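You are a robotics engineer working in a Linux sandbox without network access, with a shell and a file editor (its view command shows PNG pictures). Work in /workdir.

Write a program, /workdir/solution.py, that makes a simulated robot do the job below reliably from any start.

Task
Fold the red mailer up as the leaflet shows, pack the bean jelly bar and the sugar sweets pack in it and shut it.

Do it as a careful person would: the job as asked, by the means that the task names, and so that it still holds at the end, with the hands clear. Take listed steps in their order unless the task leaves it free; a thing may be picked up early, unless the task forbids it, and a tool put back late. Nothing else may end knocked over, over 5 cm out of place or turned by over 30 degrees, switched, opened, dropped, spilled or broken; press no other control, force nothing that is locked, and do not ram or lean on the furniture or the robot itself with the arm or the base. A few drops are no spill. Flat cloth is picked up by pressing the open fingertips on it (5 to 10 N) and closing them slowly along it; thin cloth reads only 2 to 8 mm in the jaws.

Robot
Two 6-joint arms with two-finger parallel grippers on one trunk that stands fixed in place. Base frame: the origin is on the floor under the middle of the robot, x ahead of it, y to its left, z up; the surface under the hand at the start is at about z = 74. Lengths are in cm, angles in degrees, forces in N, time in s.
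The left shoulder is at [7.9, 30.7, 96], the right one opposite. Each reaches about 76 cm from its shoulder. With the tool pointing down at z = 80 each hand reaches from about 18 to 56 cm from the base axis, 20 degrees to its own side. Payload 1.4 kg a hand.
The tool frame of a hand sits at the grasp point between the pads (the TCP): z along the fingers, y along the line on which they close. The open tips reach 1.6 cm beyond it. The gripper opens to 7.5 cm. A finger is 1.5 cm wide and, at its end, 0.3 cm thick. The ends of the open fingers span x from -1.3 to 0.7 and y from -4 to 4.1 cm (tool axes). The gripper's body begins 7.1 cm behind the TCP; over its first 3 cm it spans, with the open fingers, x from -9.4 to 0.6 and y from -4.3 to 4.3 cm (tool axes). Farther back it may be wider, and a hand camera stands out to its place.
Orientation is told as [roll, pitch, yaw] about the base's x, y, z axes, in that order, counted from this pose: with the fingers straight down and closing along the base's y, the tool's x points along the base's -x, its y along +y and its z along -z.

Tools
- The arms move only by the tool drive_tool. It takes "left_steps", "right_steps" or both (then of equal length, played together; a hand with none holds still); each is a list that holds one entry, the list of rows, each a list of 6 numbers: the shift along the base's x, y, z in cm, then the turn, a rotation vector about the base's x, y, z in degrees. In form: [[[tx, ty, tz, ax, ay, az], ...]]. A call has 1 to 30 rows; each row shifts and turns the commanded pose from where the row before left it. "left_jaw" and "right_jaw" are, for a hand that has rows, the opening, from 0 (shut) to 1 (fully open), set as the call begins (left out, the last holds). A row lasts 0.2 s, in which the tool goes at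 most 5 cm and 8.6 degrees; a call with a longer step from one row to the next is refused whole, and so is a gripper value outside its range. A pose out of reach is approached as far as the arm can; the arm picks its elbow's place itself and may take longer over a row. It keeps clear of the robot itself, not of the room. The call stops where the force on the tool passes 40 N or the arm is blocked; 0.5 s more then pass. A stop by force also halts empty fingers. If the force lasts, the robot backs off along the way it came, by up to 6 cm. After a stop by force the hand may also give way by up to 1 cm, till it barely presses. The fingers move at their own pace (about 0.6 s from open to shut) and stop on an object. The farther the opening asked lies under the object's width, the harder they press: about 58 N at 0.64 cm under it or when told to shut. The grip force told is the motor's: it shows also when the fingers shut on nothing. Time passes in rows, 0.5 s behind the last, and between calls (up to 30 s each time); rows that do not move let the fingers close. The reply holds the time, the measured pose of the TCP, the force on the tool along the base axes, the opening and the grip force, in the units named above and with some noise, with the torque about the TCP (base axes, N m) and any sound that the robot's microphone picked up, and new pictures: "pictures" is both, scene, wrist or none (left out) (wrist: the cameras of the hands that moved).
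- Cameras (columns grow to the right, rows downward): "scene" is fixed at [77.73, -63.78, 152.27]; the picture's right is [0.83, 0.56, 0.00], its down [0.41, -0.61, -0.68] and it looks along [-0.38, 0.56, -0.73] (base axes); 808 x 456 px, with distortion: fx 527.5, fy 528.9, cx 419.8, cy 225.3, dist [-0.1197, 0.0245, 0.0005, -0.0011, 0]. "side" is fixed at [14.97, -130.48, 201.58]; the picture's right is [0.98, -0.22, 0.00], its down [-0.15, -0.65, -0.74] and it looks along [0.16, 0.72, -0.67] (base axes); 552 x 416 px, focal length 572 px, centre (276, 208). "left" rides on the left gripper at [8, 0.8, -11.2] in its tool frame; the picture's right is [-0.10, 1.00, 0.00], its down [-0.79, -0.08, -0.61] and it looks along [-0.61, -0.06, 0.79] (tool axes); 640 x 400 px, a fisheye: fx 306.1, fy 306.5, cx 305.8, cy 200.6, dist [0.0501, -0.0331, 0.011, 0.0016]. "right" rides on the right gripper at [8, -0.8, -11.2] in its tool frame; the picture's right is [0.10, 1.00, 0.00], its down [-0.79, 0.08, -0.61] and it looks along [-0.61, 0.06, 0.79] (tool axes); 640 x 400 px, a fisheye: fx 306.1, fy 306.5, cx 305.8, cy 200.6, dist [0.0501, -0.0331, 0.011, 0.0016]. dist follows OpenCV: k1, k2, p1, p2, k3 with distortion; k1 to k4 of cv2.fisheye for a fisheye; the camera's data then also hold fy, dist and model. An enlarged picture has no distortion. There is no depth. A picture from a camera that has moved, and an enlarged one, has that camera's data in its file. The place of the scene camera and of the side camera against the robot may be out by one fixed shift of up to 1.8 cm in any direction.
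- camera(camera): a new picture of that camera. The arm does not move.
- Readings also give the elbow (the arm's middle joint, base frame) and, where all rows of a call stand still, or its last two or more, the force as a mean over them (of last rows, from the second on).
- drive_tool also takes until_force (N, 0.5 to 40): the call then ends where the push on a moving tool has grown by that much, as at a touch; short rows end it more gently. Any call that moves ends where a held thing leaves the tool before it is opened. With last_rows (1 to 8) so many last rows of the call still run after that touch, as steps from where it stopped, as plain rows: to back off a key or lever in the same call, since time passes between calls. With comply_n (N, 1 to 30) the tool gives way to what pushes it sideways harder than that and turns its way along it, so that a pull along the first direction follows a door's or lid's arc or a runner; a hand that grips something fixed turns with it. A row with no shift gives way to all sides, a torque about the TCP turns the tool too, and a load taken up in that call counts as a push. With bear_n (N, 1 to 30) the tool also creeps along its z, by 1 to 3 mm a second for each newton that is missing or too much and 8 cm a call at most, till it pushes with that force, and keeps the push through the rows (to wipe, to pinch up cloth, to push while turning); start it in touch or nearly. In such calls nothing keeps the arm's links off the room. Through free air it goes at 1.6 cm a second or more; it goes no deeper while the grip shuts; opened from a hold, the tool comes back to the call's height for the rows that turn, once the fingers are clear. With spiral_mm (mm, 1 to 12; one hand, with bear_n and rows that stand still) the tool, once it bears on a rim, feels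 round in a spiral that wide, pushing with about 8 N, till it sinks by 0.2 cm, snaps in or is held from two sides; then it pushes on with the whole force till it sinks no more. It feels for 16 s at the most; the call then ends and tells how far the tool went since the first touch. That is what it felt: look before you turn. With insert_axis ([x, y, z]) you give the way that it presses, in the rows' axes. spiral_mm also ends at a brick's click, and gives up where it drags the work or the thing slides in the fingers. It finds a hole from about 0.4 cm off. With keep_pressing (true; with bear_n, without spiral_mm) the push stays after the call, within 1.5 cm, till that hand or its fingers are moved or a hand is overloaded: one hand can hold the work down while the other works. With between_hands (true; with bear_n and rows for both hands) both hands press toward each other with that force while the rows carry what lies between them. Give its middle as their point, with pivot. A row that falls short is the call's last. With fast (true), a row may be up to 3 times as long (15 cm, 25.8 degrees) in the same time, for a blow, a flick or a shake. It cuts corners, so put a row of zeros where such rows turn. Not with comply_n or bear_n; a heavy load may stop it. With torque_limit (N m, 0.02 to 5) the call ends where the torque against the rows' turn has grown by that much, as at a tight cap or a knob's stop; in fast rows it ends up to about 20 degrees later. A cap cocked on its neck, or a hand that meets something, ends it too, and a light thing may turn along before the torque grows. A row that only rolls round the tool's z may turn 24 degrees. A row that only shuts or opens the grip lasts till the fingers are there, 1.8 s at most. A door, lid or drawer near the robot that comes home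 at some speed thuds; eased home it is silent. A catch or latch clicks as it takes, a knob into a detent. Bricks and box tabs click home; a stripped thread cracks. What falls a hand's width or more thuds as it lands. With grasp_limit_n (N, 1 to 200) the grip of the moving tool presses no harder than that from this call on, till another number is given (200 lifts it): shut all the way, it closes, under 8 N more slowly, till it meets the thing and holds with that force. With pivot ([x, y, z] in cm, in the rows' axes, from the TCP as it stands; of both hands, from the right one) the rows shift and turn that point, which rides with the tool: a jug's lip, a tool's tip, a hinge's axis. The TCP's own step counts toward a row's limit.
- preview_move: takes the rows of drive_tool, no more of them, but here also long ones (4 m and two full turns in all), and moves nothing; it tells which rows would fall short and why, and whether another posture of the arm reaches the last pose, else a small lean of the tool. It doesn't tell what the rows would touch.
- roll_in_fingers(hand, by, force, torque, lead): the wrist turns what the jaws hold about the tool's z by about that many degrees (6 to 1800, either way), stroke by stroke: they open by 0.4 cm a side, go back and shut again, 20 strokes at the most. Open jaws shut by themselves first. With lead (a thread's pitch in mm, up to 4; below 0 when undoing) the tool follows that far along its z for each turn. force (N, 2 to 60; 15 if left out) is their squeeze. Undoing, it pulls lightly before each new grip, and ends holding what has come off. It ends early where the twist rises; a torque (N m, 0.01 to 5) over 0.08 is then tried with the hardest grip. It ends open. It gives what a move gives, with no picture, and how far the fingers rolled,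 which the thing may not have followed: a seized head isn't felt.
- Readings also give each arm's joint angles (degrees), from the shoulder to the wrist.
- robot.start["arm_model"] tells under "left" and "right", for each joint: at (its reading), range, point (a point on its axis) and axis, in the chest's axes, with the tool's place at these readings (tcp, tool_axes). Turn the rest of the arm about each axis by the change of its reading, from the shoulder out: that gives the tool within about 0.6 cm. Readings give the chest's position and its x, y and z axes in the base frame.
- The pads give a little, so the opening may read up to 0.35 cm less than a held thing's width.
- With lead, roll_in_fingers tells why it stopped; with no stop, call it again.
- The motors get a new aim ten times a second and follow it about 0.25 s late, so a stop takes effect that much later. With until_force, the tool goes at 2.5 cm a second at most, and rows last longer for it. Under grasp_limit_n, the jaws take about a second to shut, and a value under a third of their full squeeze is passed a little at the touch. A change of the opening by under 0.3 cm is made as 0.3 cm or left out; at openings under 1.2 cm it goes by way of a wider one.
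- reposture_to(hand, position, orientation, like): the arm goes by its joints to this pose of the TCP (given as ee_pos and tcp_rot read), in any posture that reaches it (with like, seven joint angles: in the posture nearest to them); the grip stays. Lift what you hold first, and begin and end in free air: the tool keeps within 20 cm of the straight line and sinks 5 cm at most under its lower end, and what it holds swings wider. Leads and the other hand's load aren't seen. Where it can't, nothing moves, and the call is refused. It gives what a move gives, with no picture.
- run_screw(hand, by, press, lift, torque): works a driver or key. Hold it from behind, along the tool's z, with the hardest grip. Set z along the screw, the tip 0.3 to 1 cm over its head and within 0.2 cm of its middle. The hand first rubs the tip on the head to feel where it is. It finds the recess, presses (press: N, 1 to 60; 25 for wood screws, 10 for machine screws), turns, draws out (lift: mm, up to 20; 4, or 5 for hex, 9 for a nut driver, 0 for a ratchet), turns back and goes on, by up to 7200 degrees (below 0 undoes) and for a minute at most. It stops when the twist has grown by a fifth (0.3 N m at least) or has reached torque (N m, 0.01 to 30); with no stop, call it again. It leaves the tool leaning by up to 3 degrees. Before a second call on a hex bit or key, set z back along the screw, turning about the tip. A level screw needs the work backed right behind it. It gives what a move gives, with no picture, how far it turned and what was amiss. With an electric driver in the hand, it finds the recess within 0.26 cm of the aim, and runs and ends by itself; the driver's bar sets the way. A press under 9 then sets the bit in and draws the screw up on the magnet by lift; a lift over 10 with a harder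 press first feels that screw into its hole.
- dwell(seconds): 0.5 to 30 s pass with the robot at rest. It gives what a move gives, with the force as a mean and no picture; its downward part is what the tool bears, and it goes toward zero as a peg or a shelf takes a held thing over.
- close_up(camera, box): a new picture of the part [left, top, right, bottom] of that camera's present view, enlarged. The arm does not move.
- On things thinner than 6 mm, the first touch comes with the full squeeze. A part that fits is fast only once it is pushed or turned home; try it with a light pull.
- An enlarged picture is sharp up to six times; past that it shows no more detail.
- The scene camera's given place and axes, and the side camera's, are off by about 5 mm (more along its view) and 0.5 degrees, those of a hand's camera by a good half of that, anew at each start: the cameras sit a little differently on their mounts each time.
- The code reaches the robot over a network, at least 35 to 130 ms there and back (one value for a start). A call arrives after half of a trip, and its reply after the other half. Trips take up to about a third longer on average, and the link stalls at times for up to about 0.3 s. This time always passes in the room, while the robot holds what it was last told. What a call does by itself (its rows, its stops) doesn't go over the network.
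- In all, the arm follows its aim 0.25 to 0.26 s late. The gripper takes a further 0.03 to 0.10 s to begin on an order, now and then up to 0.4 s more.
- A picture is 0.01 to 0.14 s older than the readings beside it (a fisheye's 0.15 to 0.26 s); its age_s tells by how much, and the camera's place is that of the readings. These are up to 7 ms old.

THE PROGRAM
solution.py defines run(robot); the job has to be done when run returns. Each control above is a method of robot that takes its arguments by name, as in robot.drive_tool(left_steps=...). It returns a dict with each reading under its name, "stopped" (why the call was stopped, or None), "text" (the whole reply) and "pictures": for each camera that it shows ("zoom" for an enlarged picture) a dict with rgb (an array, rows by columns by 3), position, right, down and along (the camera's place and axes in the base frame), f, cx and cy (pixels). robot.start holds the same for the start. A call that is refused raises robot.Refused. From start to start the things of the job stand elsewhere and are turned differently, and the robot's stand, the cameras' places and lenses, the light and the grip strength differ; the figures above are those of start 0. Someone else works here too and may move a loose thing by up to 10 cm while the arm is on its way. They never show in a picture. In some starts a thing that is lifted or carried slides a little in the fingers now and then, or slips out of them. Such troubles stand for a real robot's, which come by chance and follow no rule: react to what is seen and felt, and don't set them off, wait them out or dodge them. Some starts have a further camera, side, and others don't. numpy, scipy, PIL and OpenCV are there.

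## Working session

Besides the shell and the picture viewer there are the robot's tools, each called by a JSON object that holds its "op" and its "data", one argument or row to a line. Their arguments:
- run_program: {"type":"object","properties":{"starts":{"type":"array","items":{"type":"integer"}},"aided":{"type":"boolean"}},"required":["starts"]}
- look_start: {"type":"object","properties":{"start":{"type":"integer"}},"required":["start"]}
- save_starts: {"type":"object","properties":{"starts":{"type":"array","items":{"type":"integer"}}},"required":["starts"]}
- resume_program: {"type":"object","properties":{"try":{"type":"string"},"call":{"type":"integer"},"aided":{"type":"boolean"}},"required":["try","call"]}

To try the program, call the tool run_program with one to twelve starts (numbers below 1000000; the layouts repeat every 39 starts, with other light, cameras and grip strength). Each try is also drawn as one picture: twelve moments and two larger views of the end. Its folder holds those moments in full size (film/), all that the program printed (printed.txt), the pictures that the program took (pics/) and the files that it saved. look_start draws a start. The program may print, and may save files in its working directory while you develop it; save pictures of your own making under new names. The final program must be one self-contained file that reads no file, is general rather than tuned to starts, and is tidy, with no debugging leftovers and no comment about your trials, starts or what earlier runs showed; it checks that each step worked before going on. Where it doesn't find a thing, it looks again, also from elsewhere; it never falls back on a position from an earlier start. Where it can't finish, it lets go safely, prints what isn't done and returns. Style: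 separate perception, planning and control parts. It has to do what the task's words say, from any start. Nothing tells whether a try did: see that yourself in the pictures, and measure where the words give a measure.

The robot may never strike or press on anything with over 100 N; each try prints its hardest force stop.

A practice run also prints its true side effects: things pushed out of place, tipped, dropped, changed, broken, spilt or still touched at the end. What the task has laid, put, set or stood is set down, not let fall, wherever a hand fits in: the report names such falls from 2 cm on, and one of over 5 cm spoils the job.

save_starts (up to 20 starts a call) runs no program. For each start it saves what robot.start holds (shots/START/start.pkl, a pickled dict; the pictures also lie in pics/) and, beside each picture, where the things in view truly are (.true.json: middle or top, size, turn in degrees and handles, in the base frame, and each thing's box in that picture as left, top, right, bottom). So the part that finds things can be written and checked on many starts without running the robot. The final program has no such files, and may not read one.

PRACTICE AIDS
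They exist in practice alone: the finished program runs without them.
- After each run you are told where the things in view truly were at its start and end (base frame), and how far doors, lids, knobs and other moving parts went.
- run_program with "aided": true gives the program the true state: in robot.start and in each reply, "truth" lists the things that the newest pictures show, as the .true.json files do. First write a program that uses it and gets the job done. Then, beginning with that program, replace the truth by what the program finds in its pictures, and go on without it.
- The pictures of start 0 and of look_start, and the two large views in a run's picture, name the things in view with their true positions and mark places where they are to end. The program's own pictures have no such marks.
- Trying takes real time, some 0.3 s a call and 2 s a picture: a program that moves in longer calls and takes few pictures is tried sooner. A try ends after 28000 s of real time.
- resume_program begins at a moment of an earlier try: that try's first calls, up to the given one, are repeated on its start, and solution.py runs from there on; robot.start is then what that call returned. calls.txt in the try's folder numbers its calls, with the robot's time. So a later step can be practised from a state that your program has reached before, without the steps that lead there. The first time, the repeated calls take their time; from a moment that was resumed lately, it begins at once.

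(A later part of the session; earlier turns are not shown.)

{"op": "run_program", "data": {
  "starts": [0,11,5,34],
  "aided": true
}}

```text
start 0: the program ran to its end; ended at 710 s after 256 calls; force stops 0; side effects: none; picture: runs/070_start0/film.png
truly, at the start (base frame, cm): red mailer middle [33.7, -12.4, 74.1], turned -80.0 degrees; bean jelly bar middle [48.9, 19.3, 74.9], turned 72.0 degrees; red mailer inside top [34.1, -12.3, 74.3], turned -80.0 degrees; sugar sweets pack middle [55.3, -33.0, 74.9], turned 94.0 degrees; red mailer right inner wall middle [37.3, -33.0, 74.1], turned to 0.0 degrees (shut 90.0, open 0.0); red mailer right front ear middle [26.5, -27.4, 74.1], turned to -0.0 degrees (shut 90.0, open 0.0); red mailer right wall top middle [36.7, -29.6, 74.1], turned to 0.0 degrees (shut 90.0, open 0.0); red mailer right outer wall middle [36.1, -26.2, 74.1], turned to 0.0 degrees (shut 90.0, open 0.0); red mailer left inner wall middle [30.0, 8.2, 74.1], turned to 0.0 degrees (shut 90.0, open 0.0); red mailer left wall top middle [30.6, 4.8, 74.1], turned to 0.0 degrees (shut 90.0, open 0.0); red mailer right back ear middle [45.5, -24.0, 74.1], turned to 0.0 degrees (shut 90.0, open 0.0); red mailer left outer wall middle [31.2, 1.4, 74.1], turned to 0.0 degrees (shut 90.0, open 0.0); red mailer left back ear middle [40.9, 2.5, 74.1], turned to 0.0 degrees (shut 90.0, open 0.0); red mailer front wall middle [24.0, -14.1, 74.1], turned to 0.0 degrees (shut 90.0, open 0.0)
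truly, at the end (base frame, cm): red mailer middle [36.5, -4.6, 74.2], turned -38.0 degrees; bean jelly bar middle [43.9, 38.4, 74.9], turned 0.0 degrees; red mailer inside top [36.8, -4.3, 74.4], turned -38.0 degrees; sugar sweets pack middle [42.7, -42.6, 74.9], turned 180.0 degrees; red mailer right front ear middle [41.2, -20.4, 75.6], turned to -0.1 degrees (shut 90.0, open 0.0); red mailer left lid wing middle [39.2, 18.2, 75.6], turned to 0.3 degrees (shut 90.0, open 0.0); red mailer front wall middle [30.6, -12.1, 75.6], turned to 23.6 degrees (shut 90.0, open 0.0); red mailer left back ear middle [32.0, 11.3, 74.5], turned to 0.2 degrees (shut 90.0, open 0.0); red mailer left inner wall middle [20.1, 8.4, 74.3], turned to 0.3 degrees (shut 90.0, open 0.0); red mailer right outer wall middle [47.5, -13.3, 74.2], turned to 0.2 degrees (shut 90.0, open 0.0); red mailer right wall top middle [50.2, -15.5, 74.3], turned to -0.0 degrees (shut 90.0, open 0.0); red mailer tuck flap middle [54.3, 17.8, 76.6], turned to 0.0 degrees (shut 90.0, open 0.0); red mailer left wall top middle [22.8, 6.2, 74.3], turned to -0.7 degrees (shut 90.0, open 0.0); red mailer right inner wall middle [52.9, -17.6, 74.3], turned to -0.0 degrees (shut 90.0, open 0.0); red mailer lid middle [48.6, 10.5, 75.5], turned to 0.4 degrees (shut 90.0, open 0.0); red mailer left outer wall middle [25.6, 4.1, 74.2], turned to 0.3 degrees (shut 90.0, open 0.0)
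truly, parts that move: red mailer right inner wall turns from 90 (shut) to 0 (open) degrees: 0 at the start, 0 to 0 on the way, -0 at the end; red mailer right front ear turns from 90 (shut) to 0 (open) degrees: -0 at the start, -0.1 to -0 on the way, -0.1 at the end; red mailer right wall top turns from 90 (shut) to 0 (open) degrees: 0 at the start, 0 to 0 on the way, -0 at the end; red mailer right outer wall turns from 90 (shut) to 0 (open) degrees: 0 at the start, 0 to 0.9 on the way, 0.2 at the end; red mailer left inner wall turns from 90 (shut) to 0 (open) degrees: 0 at the start, 0 to 1 on the way, 0.3 at the end; red mailer left wall top turns from 90 (shut) to 0 (open) degrees: 0 at the start, -1.7 to 0 on the way, -0.7 at the end; red mailer right back ear turns from 90 (shut) to 0 (open) degrees: 0 at the start, 0 to 0.1 on the way, 0.1 at the end; red mailer left outer wall turns from 90 (shut) to 0 (open) degrees: 0 at the start, -3.8 to 1.1 on the way, 0.3 at the end
Stopped (bend the back crease). Not done: fold the front and back walls up, fold the ears in, fold the side walls, pack the sweets, bend the wings and the tuck flap, shut the lid.

start 11: the program ran to its end; ended at 679 s after 239 calls; force stops 0; side effects: none; picture: runs/070_start11/film.png
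truly, at the start (base frame, cm): red mailer middle [38.6, -7.7, 74.1], turned -93.0 degrees; bean jelly bar middle [48.5, 24.5, 74.9], turned -112.0 degrees; red mailer inside top [39.0, -7.7, 74.3], turned -93.0 degrees; sugar sweets pack middle [49.5, -49.6, 74.9], turned -12.0 degrees; red mailer right front ear middle [28.3, -20.7, 74.1], turned to -0.0 degrees (shut 90.0, open 0.0); red mailer left front ear middle [29.6, 6.2, 74.1], turned to -0.0 degrees (shut 90.0, open 0.0); red mailer right wall top middle [37.7, -25.2, 74.1], turned to 0.0 degrees (shut 90.0, open 0.0); red mailer left wall top middle [39.4, 9.7, 74.1], turned to 0.0 degrees (shut 90.0, open 0.0); red mailer left outer wall middle [39.3, 6.3, 74.1], turned to 0.0 degrees (shut 90.0, open 0.0); red mailer right outer wall middle [37.9, -21.7, 74.1], turned to 0.0 degrees (shut 90.0, open 0.0); red mailer right inner wall middle [37.6, -28.6, 74.1], turned to 0.0 degrees (shut 90.0, open 0.0); red mailer left inner wall middle [39.6, 13.2, 74.1], turned to 0.0 degrees (shut 90.0, open 0.0); red mailer front wall middle [28.8, -7.3, 74.1], turned to 0.0 degrees (shut 90.0, open 0.0); red mailer left back ear middle [48.9, 5.3, 74.1], turned to 0.0 degrees (shut 90.0, open 0.0); red mailer right back ear middle [47.6, -21.7, 74.1], turned to 0.0 degrees (shut 90.0, open 0.0); red mailer back wall middle [48.4, -8.2, 74.1], turned to -0.0 degrees (shut 90.0, open 0.0)
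truly, at the end (base frame, cm): red mailer middle [36.8, -4.8, 74.3], turned -36.0 degrees; bean jelly bar middle [43.7, 38.2, 74.9], turned 179.0 degrees; red mailer inside top [37.1, -4.4, 74.4], turned -36.0 degrees; sugar sweets pack middle [49.5, -49.6, 74.9], turned -12.0 degrees; red mailer left lid wing middle [38.4, 18.1, 75.5], turned to 0.2 degrees (shut 90.0, open 0.0); red mailer right front ear middle [42.3, -20.3, 75.6], turned to -0.1 degrees (shut 90.0, open 0.0); red mailer front wall middle [31.3, -12.5, 75.7], turned to 22.7 degrees (shut 90.0, open 0.0); red mailer left back ear middle [31.5, 10.9, 74.5], turned to 0.2 degrees (shut 90.0, open 0.0); red mailer tuck flap middle [53.5, 18.5, 76.4], turned to 0.0 degrees (shut 90.0, open 0.0); red mailer left inner wall middle [19.9, 7.4, 74.3], turned to -0.8 degrees (shut 90.0, open 0.0); red mailer right outer wall middle [48.2, -12.9, 74.3], turned to 0.2 degrees (shut 90.0, open 0.0); red mailer lid middle [48.1, 11.0, 75.5], turned to 0.4 degrees (shut 90.0, open 0.0); red mailer left wall top middle [22.6, 5.4, 74.3], turned to -0.7 degrees (shut 90.0, open 0.0); red mailer right wall top middle [51.0, -15.0, 74.3], turned to -0.0 degrees (shut 90.0, open 0.0); red mailer left front ear middle [20.4, -4.5, 75.6], turned to -0.1 degrees (shut 90.0, open 0.0); red mailer right inner wall middle [53.8, -17.0, 74.3], turned to -0.0 degrees (shut 90.0, open 0.0)
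truly, parts that move: red mailer right front ear turns from 90 (shut) to 0 (open) degrees: -0 at the start, -0.1 to -0 on the way, -0.1 at the end; red mailer left front ear turns from 90 (shut) to 0 (open) degrees: -0 at the start, -0.1 to -0 on the way, -0.1 at the end; red mailer right wall top turns from 90 (shut) to 0 (open) degrees: 0 at the start, 0 to 0 on the way, -0 at the end; red mailer left wall top turns from 90 (shut) to 0 (open) degrees: 0 at the start, -1.6 to 0 on the way, -0.7 at the end; red mailer left outer wall turns from 90 (shut) to 0 (open) degrees: 0 at the start, -2.6 to 1.2 on the way, 0.6 at the end; red mailer right outer wall turns from 90 (shut) to 0 (open) degrees: 0 at the start, 0 to 1 on the way, 0.2 at the end; red mailer right inner wall turns from 90 (shut) to 0 (open) degrees: 0 at the start, 0 to 0 on the way, -0 at the end; red mailer left inner wall turns from 90 (shut) to 0 (open) degrees: 0 at the start, -1.1 to 0 on the way, -0.8 at the end
Stopped (bend the back crease). Not done: fold the front and back walls up, fold the ears in, fold the side walls, pack the sweets, bend the wings and the tuck flap, shut the lid.

start 5: the program ran to its end; ended at 246 s after 206 calls; force stops 0; side effects: none; picture: runs/070_start5/film.png
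truly, at the start (base frame, cm): red mailer middle [48.2, -7.3, 74.1], turned 73.0 degrees; bean jelly bar middle [62.0, 37.3, 74.9], turned 104.0 degrees; red mailer inside top [47.8, -7.2, 74.3], turned 73.0 degrees; sugar sweets pack middle [58.8, -39.5, 74.9], turned -85.0 degrees; red mailer left inner wall middle [41.9, -27.3, 74.1], turned to 0.0 degrees (shut 90.0, open 0.0); red mailer left wall top middle [43.0, -24.0, 74.1], turned to 0.0 degrees (shut 90.0, open 0.0); red mailer left outer wall middle [44.0, -20.7, 74.1], turned to 0.0 degrees (shut 90.0, open 0.0); red mailer left back ear middle [34.9, -17.3, 74.1], turned to 0.0 degrees (shut 90.0, open 0.0); red mailer left front ear middle [53.4, -23.1, 74.1], turned to -0.0 degrees (shut 90.0, open 0.0)
truly, at the end (base frame, cm): red mailer middle [38.6, -5.5, 74.2], turned -30.0 degrees; bean jelly bar middle [44.0, 38.6, 74.9], turned 0.0 degrees; red mailer inside top [38.8, -5.1, 74.3], turned -30.0 degrees; sugar sweets pack middle [43.1, -38.3, 74.9], turned 0.0 degrees; red mailer left lid wing middle [38.0, 17.5, 74.2], turned to 0.1 degrees (shut 90.0, open 0.0); red mailer front wall middle [33.7, -13.9, 74.2], turned to 0.0 degrees (shut 90.0, open 0.0); red mailer right front ear middle [45.5, -20.6, 74.2], turned to 0.0 degrees (shut 90.0, open 0.0); red mailer left back ear middle [31.8, 9.6, 74.2], turned to 0.1 degrees (shut 90.0, open 0.0); red mailer left front ear middle [22.1, -7.1, 74.2], turned to 0.0 degrees (shut 90.0, open 0.0); red mailer tuck flap middle [53.0, 19.4, 74.2], turned to 0.0 degrees (shut 90.0, open 0.0); red mailer lid middle [48.3, 11.4, 74.2], turned to 0.0 degrees (shut 90.0, open 0.0); red mailer right outer wall middle [50.8, -12.5, 74.2], turned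 to 0.0 degrees (shut 90.0, open 0.0); red mailer left inner wall middle [20.5, 5.0, 74.2], turned to 0.0 degrees (shut 90.0, open 0.0); red mailer left wall top middle [23.5, 3.3, 74.2], turned to 0.0 degrees (shut 90.0, open 0.0); red mailer right wall top middle [53.8, -14.2, 74.2], turned to 0.0 degrees (shut 90.0, open 0.0); red mailer left outer wall middle [26.5, 1.5, 74.2], turned to 0.0 degrees (shut 90.0, open 0.0)
truly, parts that move: red mailer left inner wall turns from 90 (shut) to 0 (open) degrees: 0 at the start, 0 to 0 on the way, 0 at the end; red mailer left wall top turns from 90 (shut) to 0 (open) degrees: 0 at the start, 0 to 0 on the way, 0 at the end; red mailer left outer wall turns from 90 (shut) to 0 (open) degrees: 0 at the start, 0 to 0 on the way, 0 at the end; red mailer left back ear turns from 90 (shut) to 0 (open) degrees: 0 at the start, 0 to 0.1 on the way, 0.1 at the end; red mailer left front ear turns from 90 (shut) to 0 (open) degrees: -0 at the start, -0 to -0 on the way, 0 at the end; red mailer right lid wing turns from 90 (shut) to 0 (open) degrees: 0 at the start, 0 to 0.1 on the way, 0.1 at the end; red mailer right back ear turns from 90 (shut) to 0 (open) degrees: 0 at the start, 0 to 0.1 on the way, 0.1 at the end; red mailer right inner wall turns from 90 (shut) to 0 (open) degrees: 0 at the start, 0 to 0 on the way, 0 at the end
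Stopped (turn the blank). Not done: fold the front and back walls up, fold the ears in, fold the side walls, pack the sweets, bend the wings and the tuck flap, shut the lid.

start 34: the program ran to its end; ended at 358 s after 172 calls; force stops 0; side effects: none; picture: runs/070_start34/film.png
truly, at the start (base frame, cm): red mailer middle [41.9, 0.7, 74.1], turned -82.0 degrees; bean jelly bar middle [71.5, 28.5, 74.9], turned -64.0 degrees; red mailer inside top [42.3, 0.7, 74.3], turned -82.0 degrees; sugar sweets pack middle [62.5, -21.6, 74.9], turned -139.0 degrees; red mailer left inner wall middle [39.1, 21.4, 74.1], turned to 0.0 degrees (shut 90.0, open 0.0); red mailer left wall top middle [39.5, 18.0, 74.1], turned to 0.0 degrees (shut 90.0, open 0.0); red mailer right inner wall middle [44.7, -20.1, 74.1], turned to 0.0 degrees (shut 90.0, open 0.0); red mailer left front ear middle [30.5, 12.7, 74.1], turned to -0.0 degrees (shut 90.0, open 0.0); red mailer left outer wall middle [40.0, 14.6, 74.1], turned to 0.0 degrees (shut 90.0, open 0.0); red mailer right wall top middle [44.2, -16.7, 74.1], turned to 0.0 degrees (shut 90.0, open 0.0); red mailer right front ear middle [34.1, -14.0, 74.1], turned to -0.0 degrees (shut 90.0, open 0.0); red mailer right outer wall middle [43.7, -13.2, 74.1], turned to 0.0 degrees (shut 90.0, open 0.0)
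truly, at the end (base frame, cm): red mailer middle [41.1, 0.0, 80.7], turned -37.0 degrees; bean jelly bar middle [44.6, 38.5, 74.9], turned 0.0 degrees; red mailer inside top [41.2, 0.2, 80.3], turned -37.0 degrees; sugar sweets pack middle [44.2, -38.4, 74.9], turned 180.0 degrees; red mailer left front ear middle [29.3, 6.8, 90.3], turned to 0.0 degrees (shut 90.0, open 0.0); red mailer left inner wall middle [24.2, 12.4, 80.7], turned to 1.0 degrees (shut 90.0, open 0.0); red mailer left wall top middle [27.0, 10.4, 80.7], turned to -2.2 degrees (shut 90.0, open 0.0); red mailer left lid wing middle [39.7, 18.5, 75.0], turned to 0.2 degrees (shut 90.0, open 0.0); red mailer left outer wall middle [29.8, 8.4, 80.7], turned to -0.0 degrees (shut 90.0, open 0.0); red mailer right front ear middle [50.9, -9.3, 90.3], turned to 0.0 degrees (shut 90.0, open 0.0); red mailer left back ear middle [32.7, 11.4, 74.2], turned to 0.0 degrees (shut 90.0, open 0.0); red mailer front wall middle [40.1, -1.3, 90.4], turned to 1.5 degrees (shut 90.0, open 0.0); red mailer tuck flap middle [54.8, 18.6, 76.1], turned to 0.7 degrees (shut 90.0, open 0.0); red mailer right outer wall middle [52.3, -8.3, 80.7], turned to -0.0 degrees (shut 90.0, open 0.0); red mailer lid middle [49.3, 11.2, 74.9], turned to 7.0 degrees (shut 90.0, open 0.0); red mailer right wall top middle [55.1, -10.4, 80.7], turned to 0.0 degrees (shut 90.0, open 0.0)
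truly, parts that move: red mailer left inner wall turns from 90 (shut) to 0 (open) degrees: 0 at the start, 0 to 1 on the way, 1 at the end; red mailer left wall top turns from 90 (shut) to 0 (open) degrees: 0 at the start, -2.2 to 0.2 on the way, -2.2 at the end; red mailer right inner wall turns from 90 (shut) to 0 (open) degrees: 0 at the start, 0 to 0 on the way, 0 at the end; red mailer left front ear turns from 90 (shut) to 0 (open) degrees: -0 at the start, -0 to -0 on the way, 0 at the end; red mailer left outer wall turns from 90 (shut) to 0 (open) degrees: 0 at the start, -0.1 to 0.3 on the way, -0 at the end; red mailer right wall top turns from 90 (shut) to 0 (open) degrees: 0 at the start, 0 to 0 on the way, 0 at the end; red mailer right front ear turns from 90 (shut) to 0 (open) degrees: -0 at the start, -0 to -0 on the way, 0 at the end; red mailer right outer wall turns from 90 (shut) to 0 (open) degrees: 0 at the start, 0 to 0.1 on the way, -0 at the end
```

```bash
cd /workdir/runs; ls -d * | tail -4; for d in $(ls -d * | tail -4); do tail -1 $d/log.txt; done
```

```text
070_start0
070_start11
070_start34
070_start5
END 256 calls 710.0 s; real 679 cpu 45
END 239 calls 679.0 s; real 627 cpu 33
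END 172 calls 357.3 s; real 429 cpu 27
END 206 calls 245.9 s; real 336 cpu 31
```

```bash
cd /workdir/runs; cut -c1-210 070_start0/log.txt; echo; cut -c1-210 070_start5/log.txt
```

```text
[4] 0s survey:1678 [33.7, -12.1, 10.0] off [0.1, 0.3, 0.2]  m0.96/0.06 2s 
[21] 31s tune_arms:1689<survey:1682 [34.0, -12.3, 10.3] off [0.4, 0.2, 0.5]  m0.65/0.00 0s 
  [33] bean scene 0.72 [48.9, 19.8, 68.5] true [48.9, 19.3, 74.9] 72.0 0 
  [34] suga scene 0.86 [55.9, -32.9, 94.5] true [55.3, -33.0, 74.9] 94.0 0 
== [34] set the bean jelly bar aside #0
  [36] bean left 0.57 [43.6, 22.6, 70.0] true [40.8, 24.0, 74.9] 69.0 0 
  [37] bean scene 0.51 [40.7, 24.6, 70.0] true [40.8, 24.0, 74.9] 69.0 0 
  [38] bean side 0.50 [72.5, 20.0, 77.5] true [40.8, 24.0, 74.9] 69.0 0 
  [39] bean scene 0.50 [74.8, 42.1, -110.0] true [40.8, 24.0, 74.9] 69.0 0 
  [40] bean side 0.53 [78.6, 23.0, -83.0] true [40.8, 24.0, 74.9] 69.0 0 
  [41] bean left 0.61 [41.0, 24.1, 71.5] true [40.8, 24.0, 74.9] 69.0 0 
  [42] bean right 0.50 [73.0, 27.6, -108.5] true [40.8, 24.0, 74.9] 69.0 0 
  [44] bean left 0.53 [90.7, 5.4, -26.0] true [40.8, 24.0, 74.9] 69.0 0 
  [45] bean scene 0.77 [40.8, 24.7, 67.0] true [40.8, 24.0, 74.9] 69.0 0 
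  [48] bean left 0.89 [41.0, 24.4, 68.5] true [40.8, 24.0, 74.9] 69.0 0 
  [58] bean left 0.86 [43.9, 39.1, 0.0] true [43.9, 38.4, 74.9] 0.0 0 
== [59] set the sugar sweets pack aside #0
  [61] suga right 0.87 [56.2, -33.2, 95.5] true [55.3, -33.0, 74.9] 94.0 0 
  [72] suga right 0.86 [43.6, -42.9, 180.0] true [42.7, -42.6, 74.9] 180.0 0 
== [73] bend the back crease #0
== [73] turn the blank #0
[78] 136s drag:1783<logged:2339 [34.1, -12.5, 10.2] off [0.5, -0.1, 0.4]  m0.96/0.02 1s 
[86] 147s drag:1795<logged:2339 [32.0, -3.6, 12.2] off [0.4, 0.0, 0.0]  m0.96/0.02 1s 
== [86] turn the blank #1
[91] 150s drag:1783<logged:2339 [31.9, -3.5, 12.3] off [0.3, 0.1, 0.1]  m0.96/0.02 1s 
[98] 160s drag:1795<logged:2339 [35.7, -4.2, 43.1] off [0.5, 0.0, 0.2]  m0.95/0.01 1s 
== [98] turn the blank #2
[103] 162s drag:1783<logged:2339 [35.6, -4.2, 43.0] off [0.4, 0.1, 0.1]  m0.94/0.02 1s 
[111] 172s drag:1795<logged:2339 [36.6, -4.5, 50.0] off [0.4, 0.0, 0.4]  m0.96/0.02 1s 
[124] 197s tune_arms:1689<line_up:1805 [36.6, -4.5, 50.0] off [0.4, 0.0, 0.4]  m0.95/0.00 0s 
[135] 213s come_to:1600<press:1647 [36.6, -4.5, 50.0] off [0.5, 0.0, 0.5]  m0.94/0.02 0s 
[141] 223s come_to:1600<raise_floor:1817 [36.6, -4.5, 50.0] off [0.5, 0.0, 0.4]  m0.96/0.03 0s 
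[150] 241s raise_floor:1824<logged:2339 [36.7, -4.6, 50.2] off [0.6, -0.0, 0.1] floor=3 m0.87/0.03 1s 
== [150] bend the back crease #1
[154] 243s come_to:1600<raise_floor:1817 [36.7, -4.6, 50.2] off [0.6, -0.1, 0.2]  m0.86/0.03 0s 
[163] 262s raise_floor:1824<logged:2339 [37.0, -4.5, 50.9] off [0.7, 0.0, 0.4] floor=11(T6) front=3(T17) m0.72/0.03 1s BAD
[181] 389s raise_floor:1839<logged:2339 [36.6, -4.6, 50.7] off [0.4, -0.0, 0.3] floor=1 front=21 back=4? m0.81/0.03 1s 
== [181] bend the back crease #2
[185] 392s come_to:1600<press:1647 [36.6, -4.6, 50.6] off [0.4, -0.0, 0.3]  m0.81/0.02 1s 
[193] 405s come_to:1600<raise_floor:1817 [36.7, -4.6, 50.7] off [0.5, 0.0, 0.3] floor=6 back=0 m0.84/0.03 0s 
[201] 422s raise_floor:1824<logged:2339 [37.0, -4.5, 51.4] off [0.6, 0.0, 0.3]  m0.82/0.03 0s 
[219] 550s raise_floor:1839<logged:2339 [36.8, -4.6, 51.4] off [0.4, 0.0, 0.4] floor=1 front=24 back=4? m0.82/0.03 1s 
== [219] bend the back crease #3
[223] 553s come_to:1600<press:1647 [36.9, -4.6, 51.3] off [0.5, -0.0, 0.3]  m0.80/0.02 0s 
[229] 563s come_to:1600<raise_floor:1817 [36.9, -4.6, 51.4] off [0.5, 0.0, 0.3] floor=6 back=0 m0.85/0.03 0s 
[238] 583s raise_floor:1824<logged:2339 [37.2, -4.6, 51.9] off [0.6, 0.0, 0.3]  m0.82/0.03 1s 
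[256] 710s raise_floor:1839<logged:2339 [36.9, -4.6, 51.9] off [0.4, 0.0, 0.4] floor=1 back=5? m0.83/0.03 1s 
END 256 calls 710.0 s; real 679 cpu 45

[4] 0s survey:1678 [47.9, -7.5, 162.8] off [-0.3, -0.2, 0.3]  m0.93/0.08 2s 
[21] 30s tune_arms:1689<survey:1682 [48.4, -7.5, 162.8] off [0.2, -0.2, 0.3]  m0.82/0.00 0s 
  [33] bean scene 0.86 [62.1, 37.4, 104.5] true [62.0, 37.3, 74.9] 104.0 0 
  [34] suga scene 0.87 [59.1, -39.9, -84.5] true [58.8, -39.5, 74.9] -85.0 0 
== [34] set the bean jelly bar aside #0
  [36] bean left 0.83 [62.2, 37.4, 103.0] true [62.0, 37.3, 74.9] 104.0 0 
  [38] bean left 0.86 [53.2, 35.9, 103.0] true [53.2, 35.6, 74.9] 103.0 0 
  [40] bean left 0.82 [53.0, 35.8, 101.5] true [53.2, 35.6, 74.9] 103.0 0 
  [51] bean left 0.87 [43.9, 38.7, 0.0] true [44.0, 38.6, 74.9] 0.0 0 
== [52] set the sugar sweets pack aside #0
  [54] suga right 0.85 [58.9, -40.3, -84.5] true [58.8, -39.5, 74.9] -85.0 0 
  [64] suga right 0.86 [43.3, -38.9, 0.0] true [43.1, -38.3, 74.9] 0.0 0 
== [65] bend the back crease #0
== [65] turn the blank #0
[70] 118s drag:1783<logged:2339 [48.3, -7.4, 162.8] off [0.0, -0.1, 0.1]  m0.93/0.03 1s 
[79] 129s drag:1795<logged:2339 [43.4, -2.7, 163.6] off [0.1, -0.0, -0.0]  m0.90/0.03 1s 
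== [79] turn the blank #1
[84] 131s drag:1783<logged:2339 [43.4, -2.9, 163.6] off [0.0, -0.2, -0.0]  m0.90/0.02 1s 
[92] 142s drag:1795<logged:2339 [42.0, -5.5, 132.2] off [-0.1, -0.0, 0.1]  m0.90/0.02 1s 
== [92] turn the blank #2
[97] 144s drag:1783<logged:2339 [42.0, -5.6, 132.2] off [-0.1, -0.2, -0.0]  m0.91/0.02 1s 
    (lost) match=0.1
[110] 156s drag:1795<logged:2339 [41.7, -6.8, 108.5] off [-0.0, -0.1, 0.1]  m0.91/0.02 1s 
== [110] turn the blank #3
[115] 159s drag:1783<logged:2339 [41.6, -6.9, 108.5] off [-0.1, -0.1, 0.0]  m0.90/0.02 1s 
[124] 170s drag:1795<logged:2339 [39.4, -5.6, 109.4] off [-0.1, 0.0, 0.1]  m0.90/0.02 1s 
== [124] turn the blank #4
[129] 172s drag:1783<logged:2339 [39.4, -5.8, 109.3] off [-0.1, -0.1, 0.1]  m0.90/0.02 1s 
    (lost) match=0.09
[142] 184s drag:1795<logged:2339 [40.8, -6.4, 87.0] off [-0.2, -0.0, 0.1]  m0.93/0.02 1s 
== [142] turn the blank #5
[147] 187s drag:1783<logged:2339 [40.9, -6.4, 87.0] off [-0.1, -0.1, 0.1]  m0.94/0.02 1s 
[156] 197s drag:1795<logged:2339 [37.7, -5.8, 87.7] off [-0.1, -0.1, 0.1]  m0.94/0.02 1s 
== [156] turn the blank #6
[161] 199s drag:1783<logged:2339 [37.7, -5.9, 87.8] off [-0.1, -0.1, 0.0]  m0.93/0.02 1s 
[170] 211s drag:1795<logged:2339 [38.6, -5.7, 72.6] off [-0.2, 0.0, 0.1]  m0.94/0.02 1s 
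== [170] turn the blank #7
[175] 213s drag:1783<logged:2339 [38.6, -5.8, 72.6] off [-0.2, -0.1, 0.1]  m0.93/0.02 1s 
[184] 223s drag:1795<logged:2339 [38.6, -5.7, 64.9] off [-0.2, 0.0, -0.1]  m0.93/0.02 1s 
== [184] turn the blank #8
[189] 225s drag:1783<logged:2339 [38.6, -5.7, 64.9] off [-0.2, -0.0, -0.1]  m0.94/0.02 1s 
[198] 235s drag:1795<logged:2339 [38.4, -5.4, 60.1] off [-0.2, 0.0, -0.0]  m0.92/0.02 0s 
END 206 calls 245.9 s; real 336 cpu 31
```

```bash
cd /workdir/runs; grep -v 'drag:1783' 070_start11/log.txt | cut -c1-170; echo; grep -v 'drag:1783' 070_start34/log.txt | cut -c1-170; sed -n '84,92p;97,104p' 070_start5/where.txt | grep drive | cut -c1-220
```

```text
[4] 0s survey:1678 [38.9, -7.3, -2.8] off [0.3, 0.4, -0.1]  m0.94/0.03 2s 
[21] 32s tune_arms:1689<survey:1682 [39.0, -7.6, -2.5] off [0.4, 0.1, 0.2]  m0.89/0.00 0s 
  [33] bean scene 0.62 [48.8, 24.7, -113.0] true [48.5, 24.5, 74.9] -112.0 0 
  [34] bean side 0.74 [49.0, 24.8, -111.5] true [48.5, 24.5, 74.9] -112.0 0 
  [35] suga scene 0.83 [50.2, -49.8, -11.5] true [49.5, -49.6, 74.9] -12.0 0 
== [35] set the bean jelly bar aside #0
  [37] bean left 0.64 [54.0, 22.4, -110.0] true [54.3, 21.7, 75.0] -110.0 0 
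  [38] bean scene 0.48 [54.8, 22.2, 67.0] true [57.3, 20.3, 74.9] -111.0 0 
  [39] bean side 0.70 [57.7, 20.6, -111.5] true [57.3, 20.3, 74.9] -111.0 0 
  [42] bean left 0.82 [57.4, 20.3, -111.5] true [57.3, 20.3, 74.9] -111.0 0 
  [53] bean left 0.78 [43.8, 38.8, 180.0] true [43.7, 38.2, 74.9] 179.0 0 
== [54] bend the back crease #0
== [54] turn the blank #0
[68] 111s drag:1795<logged:2339 [32.4, -1.4, -0.4] off [0.3, 0.1, 0.4]  m0.94/0.02 1s 
== [68] turn the blank #1
[82] 126s drag:1795<logged:2339 [33.0, -3.4, 43.2] off [0.3, 0.0, 0.4]  m0.94/0.03 1s 
== [82] turn the blank #2
[96] 141s drag:1795<logged:2339 [36.5, -4.6, 51.8] off [0.3, 0.1, 0.4]  m0.93/0.01 1s 
[109] 166s tune_arms:1689<line_up:1805 [36.4, -4.7, 51.8] off [0.3, 0.0, 0.4]  m0.89/0.00 0s 
[120] 183s come_to:1600<press:1647 [36.4, -4.7, 51.7] off [0.3, -0.0, 0.3]  m0.95/0.02 0s 
[126] 193s come_to:1600<raise_floor:1817 [36.5, -4.6, 51.8] off [0.3, 0.1, 0.4]  m0.97/0.02 0s 
[135] 211s raise_floor:1824<logged:2339 [36.6, -4.7, 52.1] off [0.5, -0.0, 0.5]  m0.86/0.03 1s 
== [135] bend the back crease #1
[139] 213s come_to:1600<raise_floor:1817 [36.6, -4.7, 52.0] off [0.4, 0.0, 0.4]  m0.86/0.02 0s 
[147] 231s raise_floor:1824<logged:2339 [36.9, -4.5, 52.9] off [0.5, 0.2, 0.4] floor=9(T5) front=3(T17) m0.73/0.03 0s 
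[165] 358s raise_floor:1839<logged:2339 [36.7, -4.8, 52.9] off [0.4, -0.0, 0.7] floor=2 front=12(T21) m0.78/0.05 1s 
== [165] bend the back crease #2
[169] 362s come_to:1600<press:1647 [36.7, -4.7, 52.8] off [0.4, 0.1, 0.4] front=16(T21) back=4 m0.83/0.02 0s 
[175] 372s come_to:1600<raise_floor:1817 [36.7, -4.5, 52.7] off [0.4, 0.2, 0.5] floor=7 front=20 back=0 m0.86/0.02 0s 
[182] 389s raise_floor:1824<logged:2339 [36.9, -4.5, 53.4] off [0.3, 0.2, 0.3]  m0.86/0.02 0s 
[200] 516s raise_floor:1839<logged:2339 [37.0, -4.8, 53.6] off [0.5, 0.0, 0.5] floor=1 front=24 back=4? m0.88/0.03 1s 
== [200] bend the back crease #3
[204] 520s come_to:1600<press:1647 [36.9, -4.7, 53.5] off [0.4, 0.1, 0.5]  m0.84/0.01 0s 
[212] 532s come_to:1600<raise_floor:1817 [36.9, -4.6, 53.5] off [0.4, 0.2, 0.4] floor=6 m0.84/0.02 0s 
[221] 552s raise_floor:1824<logged:2339 [37.2, -4.6, 54.6] off [0.3, 0.1, 0.2] back=0 m0.82/0.02 0s 
[239] 679s raise_floor:1839<logged:2339 [37.3, -4.7, 54.8] off [0.5, 0.1, 0.4] floor=1 back=5? m0.88/0.04 1s 
END 239 calls 679.0 s; real 627 cpu 33

[4] 0s survey:1678 [42.0, 0.6, 7.4] off [0.2, -0.1, -0.2]  m0.96/0.05 2s 
[21] 31s tune_arms:1689<survey:1682 [40.9, 0.4, 7.7] off [-0.9, -0.2, 0.1]  m0.78/0.00 0s 
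  [33] bean scene 0.78 [70.9, 28.3, -64.5] true [71.5, 28.5, 74.9] -64.0 0 
  [34] suga scene 0.86 [61.7, -21.9, -140.0] true [62.5, -21.6, 74.9] -139.0 0 
== [34] set the bean jelly bar aside #0
  [36] bean left 0.53 [74.8, 28.0, -68.5] true [71.5, 28.5, 74.9] -64.0 0 
  [37] bean scene 0.68 [70.9, 28.2, -64.5] true [71.5, 28.5, 74.9] -64.0 0 
  [39] bean left 0.73 [66.6, 24.9, -64.5] true [67.1, 24.5, 74.9] -64.0 0 
  [41] bean left 0.70 [66.0, 24.7, -64.0] true [67.1, 24.5, 74.9] -64.0 0 
  [43] bean left 0.68 [60.2, 21.6, -63.0] true [60.8, 21.3, 74.9] -62.0 0 
  [45] bean left 0.68 [59.8, 21.8, -61.5] true [60.8, 21.3, 74.9] -62.0 0 
  [55] bean left 0.75 [43.9, 38.9, 0.0] true [44.6, 38.5, 74.9] 0.0 0 
== [56] set the sugar sweets pack aside #0
  [58] suga right 0.82 [61.5, -21.7, -140.0] true [62.5, -21.6, 74.9] -139.0 0 
  [70] suga right 0.87 [43.2, -38.8, 180.0] true [44.2, -38.4, 74.9] 180.0 0 
== [71] bend the back crease #0
== [71] turn the blank #0
[90] 138s drag:1795<logged:2339 [32.1, -1.0, 10.3] off [-1.0, -0.1, -0.1]  m0.91/0.03 1s 
== [90] turn the blank #1
[103] 151s drag:1795<logged:2339 [36.0, -4.3, 46.0] off [-0.9, -0.2, 0.0]  m0.92/0.02 1s 
== [103] turn the blank #2
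[117] 164s drag:1795<logged:2339 [36.6, -4.8, 52.6] off [-0.9, -0.3, -0.2]  m0.92/0.02 1s 
[130] 188s tune_arms:1689<line_up:1805 [36.6, -4.7, 52.6] off [-0.9, -0.2, -0.1]  m0.86/0.00 0s 
[141] 204s come_to:1600<press:1647 [36.5, -4.8, 52.6] off [-1.0, -0.2, -0.2]  m0.94/0.06 1s 
[147] 214s come_to:1600<raise_floor:1817 [36.7, -4.6, 52.7] off [-0.8, -0.1, -0.0]  m0.92/0.08 0s 
[154] 230s raise_floor:1824<logged:2339 [36.8, -4.8, 53.3] off [-0.8, -0.3, 0.0] floor=5 m0.90/0.07 0s 
[172] 357s raise_floor:1839<logged:2339 [37.0, -4.6, 53.4] off [-0.8, -0.3, -0.0] floor=81 lid=5 m0.84/0.03 1s 
== [172] until bend the front crease
END 172 calls 357.3 s; real 429 cpu 27
85 133.4 drive_tool  drag:1787<logged:2339<_hpersist:2340 l5 p[32.4, 8.9, 76.6] F[0, 0, 1] g0.0 r5 p[43.4, -11.4, 76.5] F[-1, 0, 2] g0.0
86 134.4 drive_tool  drag:1788<logged:2339<_hpersist:2340 r2 p[43.3, -11.3, 76.4] F[2, 1, 1] g0.0
87 139.7 drive_tool  drag:1789<logged:2339<_hpersist:2340 l23 p[41.2, 10.2, 75.9] F[-8, 2, 8] g0.0 r23 p[31.1, -10.1, 76.0] F[3, 0, 4] g0.0
88 141.9 drive_tool  drag:1791<logged:2339<_hpersist:2340 l8 p[41.2, 10.0, 83.8] F[0, 0, -2] g0.0 r8 p[31.2, -10.2, 83.9] F[1, -1, -2] g0.0
98 146.8 drive_tool  drag:1787<logged:2339<_hpersist:2340 l5 p[32.7, 8.8, 76.5] F[0, 1, 2] g0.0 r5 p[43.9, -11.2, 76.4] F[0, 0, 0] g0.0
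99 147.8 drive_tool  drag:1788<logged:2339<_hpersist:2340 l2 p[32.6, 8.9, 76.4] F[-2, 1, 1] g0.0 r2 p[43.6, -11.4, 76.3] F[2, 0, 1] g0.0
100 148.7 drive_tool  drag:1788<logged:2339<_hpersist:2340 l2 p[32.7, 9.0, 76.4] F[-2, 0, 0] g0.0 r2 p[43.6, -11.4, 76.3] F[1, 0, 0] g0.0
101 154.0 drive_tool  drag:1789<logged:2339<_hpersist:2340 l23 p[41.2, 10.2, 75.9] F[-6, 2, 7] g0.0 r23 p[31.4, -10.0, 76.0] F[4, 0, 5] g0.0
102 156.2 drive_tool  drag:1791<logged:2339<_hpersist:2340 l8 p[41.0, 10.2, 83.7] F[-1, 0, -1] g0.0 r8 p[31.6, -10.2, 83.9] F[0, 1, -3] g0.0
```

View /workdir/runs/070_start0/film.png

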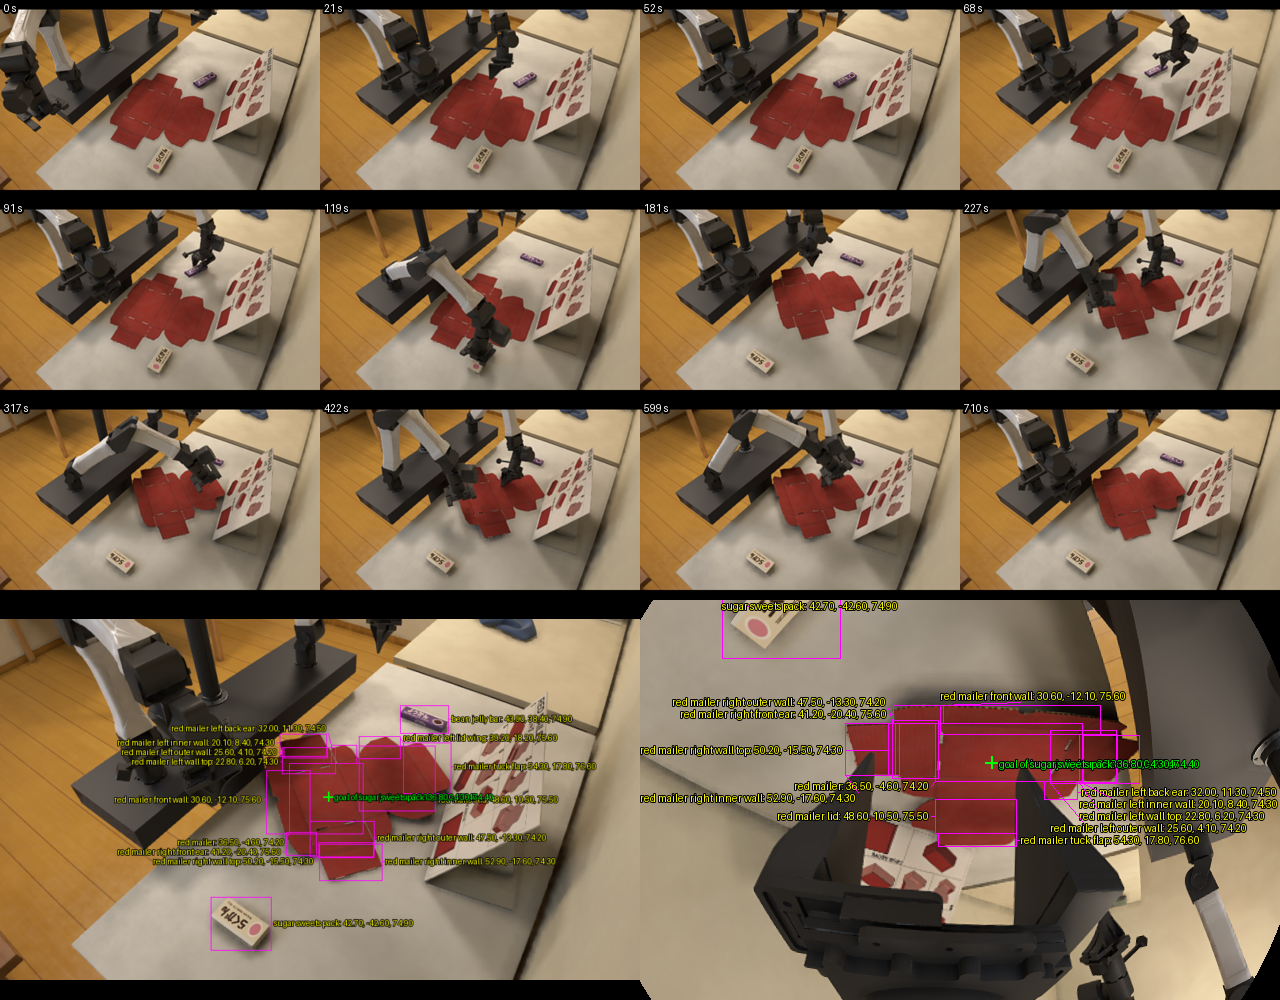

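```bash
cd /workdir/runs; f(){ sed -n "$2" $1/where.txt | grep -v -e camera -e close_up | sed 's/drive_tool//; s/<logged.*_hpersist:[0-9]*//' | cut -c1-120; echo; }; f 070_start0 '136,138p;142,147p;155,160p;164,176p'; f 070_start34 '148,168p'; grep -n "def back\|def lift\|def scoop" -A14 ../old/dev1/x_steps.py | head -70
```

```text
136 215.5   come_to:1603<press:1647<raise_floor:1813 l5 p[40.4, 7.9, 76.4] F[-2, 0, 1] g0.0
137 219.3   press:1649<raise_floor:1813<logged:2339 l16 p[40.2, 8.1, 75.2] F[1, 0, 23] g0.0
138 223.1   travel:1589<come_to:1599<raise_floor:1817 r16 p[31.5, -15.1, 84.9] F[2, 0, 1] g7.42
142 225.9   come_to:1603<raise_floor:1817<logged:2339 r7 p[31.1, -15.1, 76.6] F[0, 0, 2] g7.42
143 226.8   come_to:1604<raise_floor:1817<logged:2339 r2 p[31.0, -15.2, 76.5] F[-1, -1, 1] g7.42
144 227.8   come_to:1604<raise_floor:1817<logged:2339 r2 p[31.4, -15.0, 76.6] F[-2, -2, 1] g7.42
145 232.4   raise_floor:1820 r20 p[32.3, -14.0, 75.9] F[-4, -6, 6] g7.48
146 237.9   raise_floor:1821 r24 p[38.3, -9.0, 88.4] F[-4, -2, -1] g7.42
147 241.3   raise_floor:1822 r14 p[31.4, -14.9, 81.4] F[2, 0, -2] g7.42
155 245.9   come_to:1603<raise_floor:1817<logged:2339 r7 p[31.4, -15.2, 76.5] F[0, 1, 1] g7.42
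156 246.9   come_to:1604<raise_floor:1817<logged:2339 r2 p[31.2, -15.3, 76.3] F[2, 0, 0] g7.42
157 247.9   come_to:1604<raise_floor:1817<logged:2339 r2 p[30.9, -15.4, 76.4] F[0, 0, -3] g7.42
158 252.9   raise_floor:1820 r22 p[32.6, -14.0, 75.9] F[-6, -6, 5] g7.51
159 258.3   raise_floor:1821 r24 p[36.1, -10.5, 87.0] F[-6, -5, -2] g7.48
160 261.7   raise_floor:1822 r14 p[31.6, -15.1, 81.4] F[3, 1, 0] g7.42
164 263.8   travel:1589<raise_floor:1829<logged:2339 r3 p[30.1, -16.0, 76.5] F[1, 1, 1] g7.42
165 270.5   raise_floor:1831 r30 p[41.6, -3.7, 94.7] F[-3, -2, 0] g7.42
166 275.3   raise_floor:1831 r21 p[49.3, 5.6, 89.7] F[-3, -3, 0] g7.42
167 278.1   leave:1609<release:1620<raise_floor:1833 l11 p[40.6, 7.6, 75.9] F[-3, 1, 2] g0.0
168 279.7   leave:1614<release:1620<raise_floor:1833 l5 p[39.7, 15.0, 78.9] F[2, 0, -2] g0.0
169 282.6   travel:1589<park:1594<leave:1615 l10 p[29.7, 32.1, 97.2] F[1, 0, 1] g0.0
170 286.2   raise_floor:1834 r15 p[53.4, 10.5, 83.2] F[-4, -2, 0] g7.42
171 316.8 dwell  raise_floor:1835
172 347.3 dwell  raise_floor:1835
173 377.9 dwell  raise_floor:1835
174 383.0   raise_floor:1836 r22 p[42.2, -2.9, 93.8] F[4, 3, -1] g7.42
175 383.8   leave:1609<raise_floor:1838<logged:2339 r1 p[42.2, -2.9, 93.8] F[3, 2, 0] g7.42
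176 385.1   leave:1614<raise_floor:1838<logged:2339 r4 p[40.8, -4.5, 99.4] F[-1, 1, -3] g7.42

148 216.8   come_to:1603<raise_floor:1817<logged:2339 r7 p[33.1, -14.0, 77.0] F[0, -1, 3] g7.45
149 221.6   raise_floor:1820 r21 p[33.9, -13.0, 76.2] F[-5, -6, 4] g7.5
150 226.8   raise_floor:1821 r23 p[39.2, -7.8, 89.1] F[-1, -2, 0] g7.45
151 230.2   raise_floor:1822 r14 p[33.1, -13.9, 81.9] F[1, 2, -1] g7.45
155 232.1   travel:1589<raise_floor:1829<logged:2339 r3 p[32.2, -15.6, 77.0] F[0, 0, 2] g7.45
156 238.8   raise_floor:1831 r30 p[40.8, -4.1, 95.4] F[-1, -1, -1] g7.46
157 244.0   raise_floor:1831 r23 p[49.4, 8.0, 92.3] F[-4, -3, 1] g7.45
158 247.0   leave:1609<release:1620<raise_floor:1833 l12 p[40.9, 7.6, 76.8] F[-1, 0, 3] g0.0
159 248.6   leave:1614<release:1620<raise_floor:1833 l5 p[39.8, 14.9, 79.4] F[2, 0, -2] g0.0
160 251.0   travel:1589<park:1594<leave:1615 l9 p[30.8, 32.0, 97.6] F[0, -1, -2] g0.0
161 254.6   raise_floor:1834 r15 p[53.4, 13.4, 86.9] F[-4, -3, 3] g7.45
162 285.2 dwell  raise_floor:1835
163 315.7 dwell  raise_floor:1835
164 346.3 dwell  raise_floor:1835
165 351.3   raise_floor:1836 r22 p[42.7, -1.4, 95.5] F[4, 3, 1] g7.45
166 352.1   leave:1609<raise_floor:1838<logged:2339 r1 p[42.7, -1.4, 95.5] F[2, 3, 2] g7.45
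167 353.4   leave:1614<raise_floor:1838<logged:2339 r4 p[41.5, -3.0, 101.1] F[1, 2, -3] g7.45
168 357.3   travel:1589<park:1594<leave:1615 r16 p[30.6, -31.8, 97.2] F[2, 0, 1] g7.45

2:def back_fold(d, cx=35):
3-    h, est = d.hands, d.est; s = 'right'
4-    d.drag(flat_pose(cx, -11, 74, -55)); d.park(*SIDES)
5-    M = est.pose
6-    d.press('left', hold_on_back_wall(M, 'left')); d.rep('held'); M = est.pose
7-    flap = floor_flap(M, s)
8-    def predict(a): est.pose = lid_down_pose(M, a); est.angles['back'] = a
9-    for squeeze in (6.5, 8):
10-        route = flap.friction_lift(squeeze)
11-        d.approach(s, route[0], 7.5)
12-        h.move({s: route[:3]}, step=.5, hold=1)
13-        h.move({s: route[3:]}, step=.6, hold=1)
14-        h.move({s: [flap.goal(26, 8, 0, 4, 0), flap.goal(16, 8, 0, short=2)]}, step=1, hold=1); predict(7); d.rep('free')
15-        if est.angles['back'] > 3: break
16-        h.move({s: route[0].shifted([0, 0, 8])}, step=1)
--
72:def lift_roll(d, s):
73-    h, est = d.hands, d.est; T = TAG[s]; M = est.pose; flap = outer_flap(M, s)
74-    route = flap.friction_lift(6.5, 48, 25)
75-    h.move({s: [route[0].shifted(4 * EZ).drawn_back(1), route[0].shifted(.7 * EZ)]}, step=2, hold=1); h.settle(s)
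76-    h.move({s: route[:3]}, step=.5, hold=1); h.move({s: route[3:]}, step=.6, hold=1); d.rep('lifted'); log('    ', d.where(s, route[-1].point, M))
77-    h.move({s: [flap.goal(34, 25, 0, 3, 0), flap.goal(22, 25, 0, short=2)]}, step=1, hold=1); d.rep('free')
78-def nudge(d, s, wall='back'):
79-    h, est = d.hands, d.est; M = est.pose; A = dict(est.angles); a0 = A[wall]; d.watch = (wall,); P = NUDGE[wall]; top = {'back': 86, 'front': 91}[wall]
80-    G = P.goal(M, s, A, a0 - {'back': 5, 'front': 12}[wall]); d.approach(s, G, 0.0, [G.drawn_back(5), G])
81-    h.move({s: [P.goal(M, s, A, a, u) for a, u in zip(np.linspace(a0, top, 4), (.2, .5, .7, .8))]}, step=1.2, hold=1); est.angles[wall] = top; d.rep('nudged')
82-    G = P.goal(M, s, A, 70); h.move({s: [G, G.drawn_back(5)]}, step=1.5); est.angles[wall] = 82; d.rep('free')
83-def clamp(d, s, delta=None):
84-    h, est = d.hands, d.est; M = est.pose; T = TAG[s]; d.watch = ('front', 'back', 'front_ear' + T, 'back_ear' + T)
85-    G = hold_at_ears(M, s, .7); d.approach(s, G, 3.5, [G.drawn_back(8), G.shifted(.6 * EZ)]); d.rep('over ears', **Z)
86-    G = hold_at_ears(M, s, .2); h.move({s: [G.shifted(.5 * EZ), G.giving(-3 * EZ)]}, step=.5, hold=1); z0 = d.where(s, G.point, M)[0][2]; log('touch', d.where(s, G.point, M))
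--
203:def backstop(d, s='left'):
204-    G = Stage(d.est.pose, s).goal((3, HALF_DEPTH + .8, 0), (-.8, -.35, -1), EX); back = d.est.pose[:3, 1]
205-    d.approach(s, G, 0.0, [G.shifted(1.5 * back + .7 * EZ).drawn_back(7), G.shifted(.6 * back + .7 * EZ)])
206-    d.hands.move({s: [G.shifted(.4 * EZ), G.giving(-3 * EZ), G.giving(-16 * EZ)]}, step=.7, hold=1); log('stop', d.where(s))
207-def tuck_deep(d, s, x=-2):
208-    h, est = d.hands, d.est; M = est.pose; A = dict(est.angles); l0, t0 = A['lid'], A['tuck']; d.watch = ('lid', 'tuck', 'front', 'back')
209-    G = edge_goal(M, s, A, l0, t0, 0, 0, x); out = -M[:3, 1]; d.approach(s, G, 0.0, [G.shifted(2 * out + 3 * EZ), G.shifted(1.5 * out)]); e = np.zeros(3)
210-    h.move({s: G}, step=.8)
211-    for l, t in ((l0 - 2, 50), (l0 - 4, 65), (l0 - 5, 80), (l0 - 5, 95), (l0 - 4, 106), (l0 - 4, 106)):
212-        G = edge_goal(est.pose, s, A, l, t, strain(t, t0), 0, x); e = h.steer(s, [G], 4, e); d.rep(f'edge {l} {t}'); log('    ', h.miss(s, G) @ M[:3, :3], G.force @ M[:3, :3], e @ M[:3, :3], d.where('left')[0])
213-    h.move({s: [edge_goal(est.pose, s, A, l0 - 4, t, strain(t, 58), 0, x) for t in (90, 75, 58)] + [edge_goal(est.pose, s, A, l0 - 4, 58, 0, 0, x).shifted(2 * out + EZ)]}, step=1.2, hold=1); d.rep('edge free')
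214-def tuck_in(d, s, x=-2):
215-    h, est = d.hands, d.est; M = est.pose; A = dict(est.angles); l0, t0 = A['lid'], A['tuck']; d.watch = ('lid', 'tuck', 'front', 'back')
216-    G = face_goal(M, s, A, l0, t0 - 14, 0, 0, x); d.approach(s, G, 0.0, [G.drawn_back(3), G]); e = np.zeros(3)
217-    for l, t in ((l0 + 2, t0 + 8), (52, 80), (55, 95), (58, 107), (58, 107), (64, 107), (70, 105)):
```

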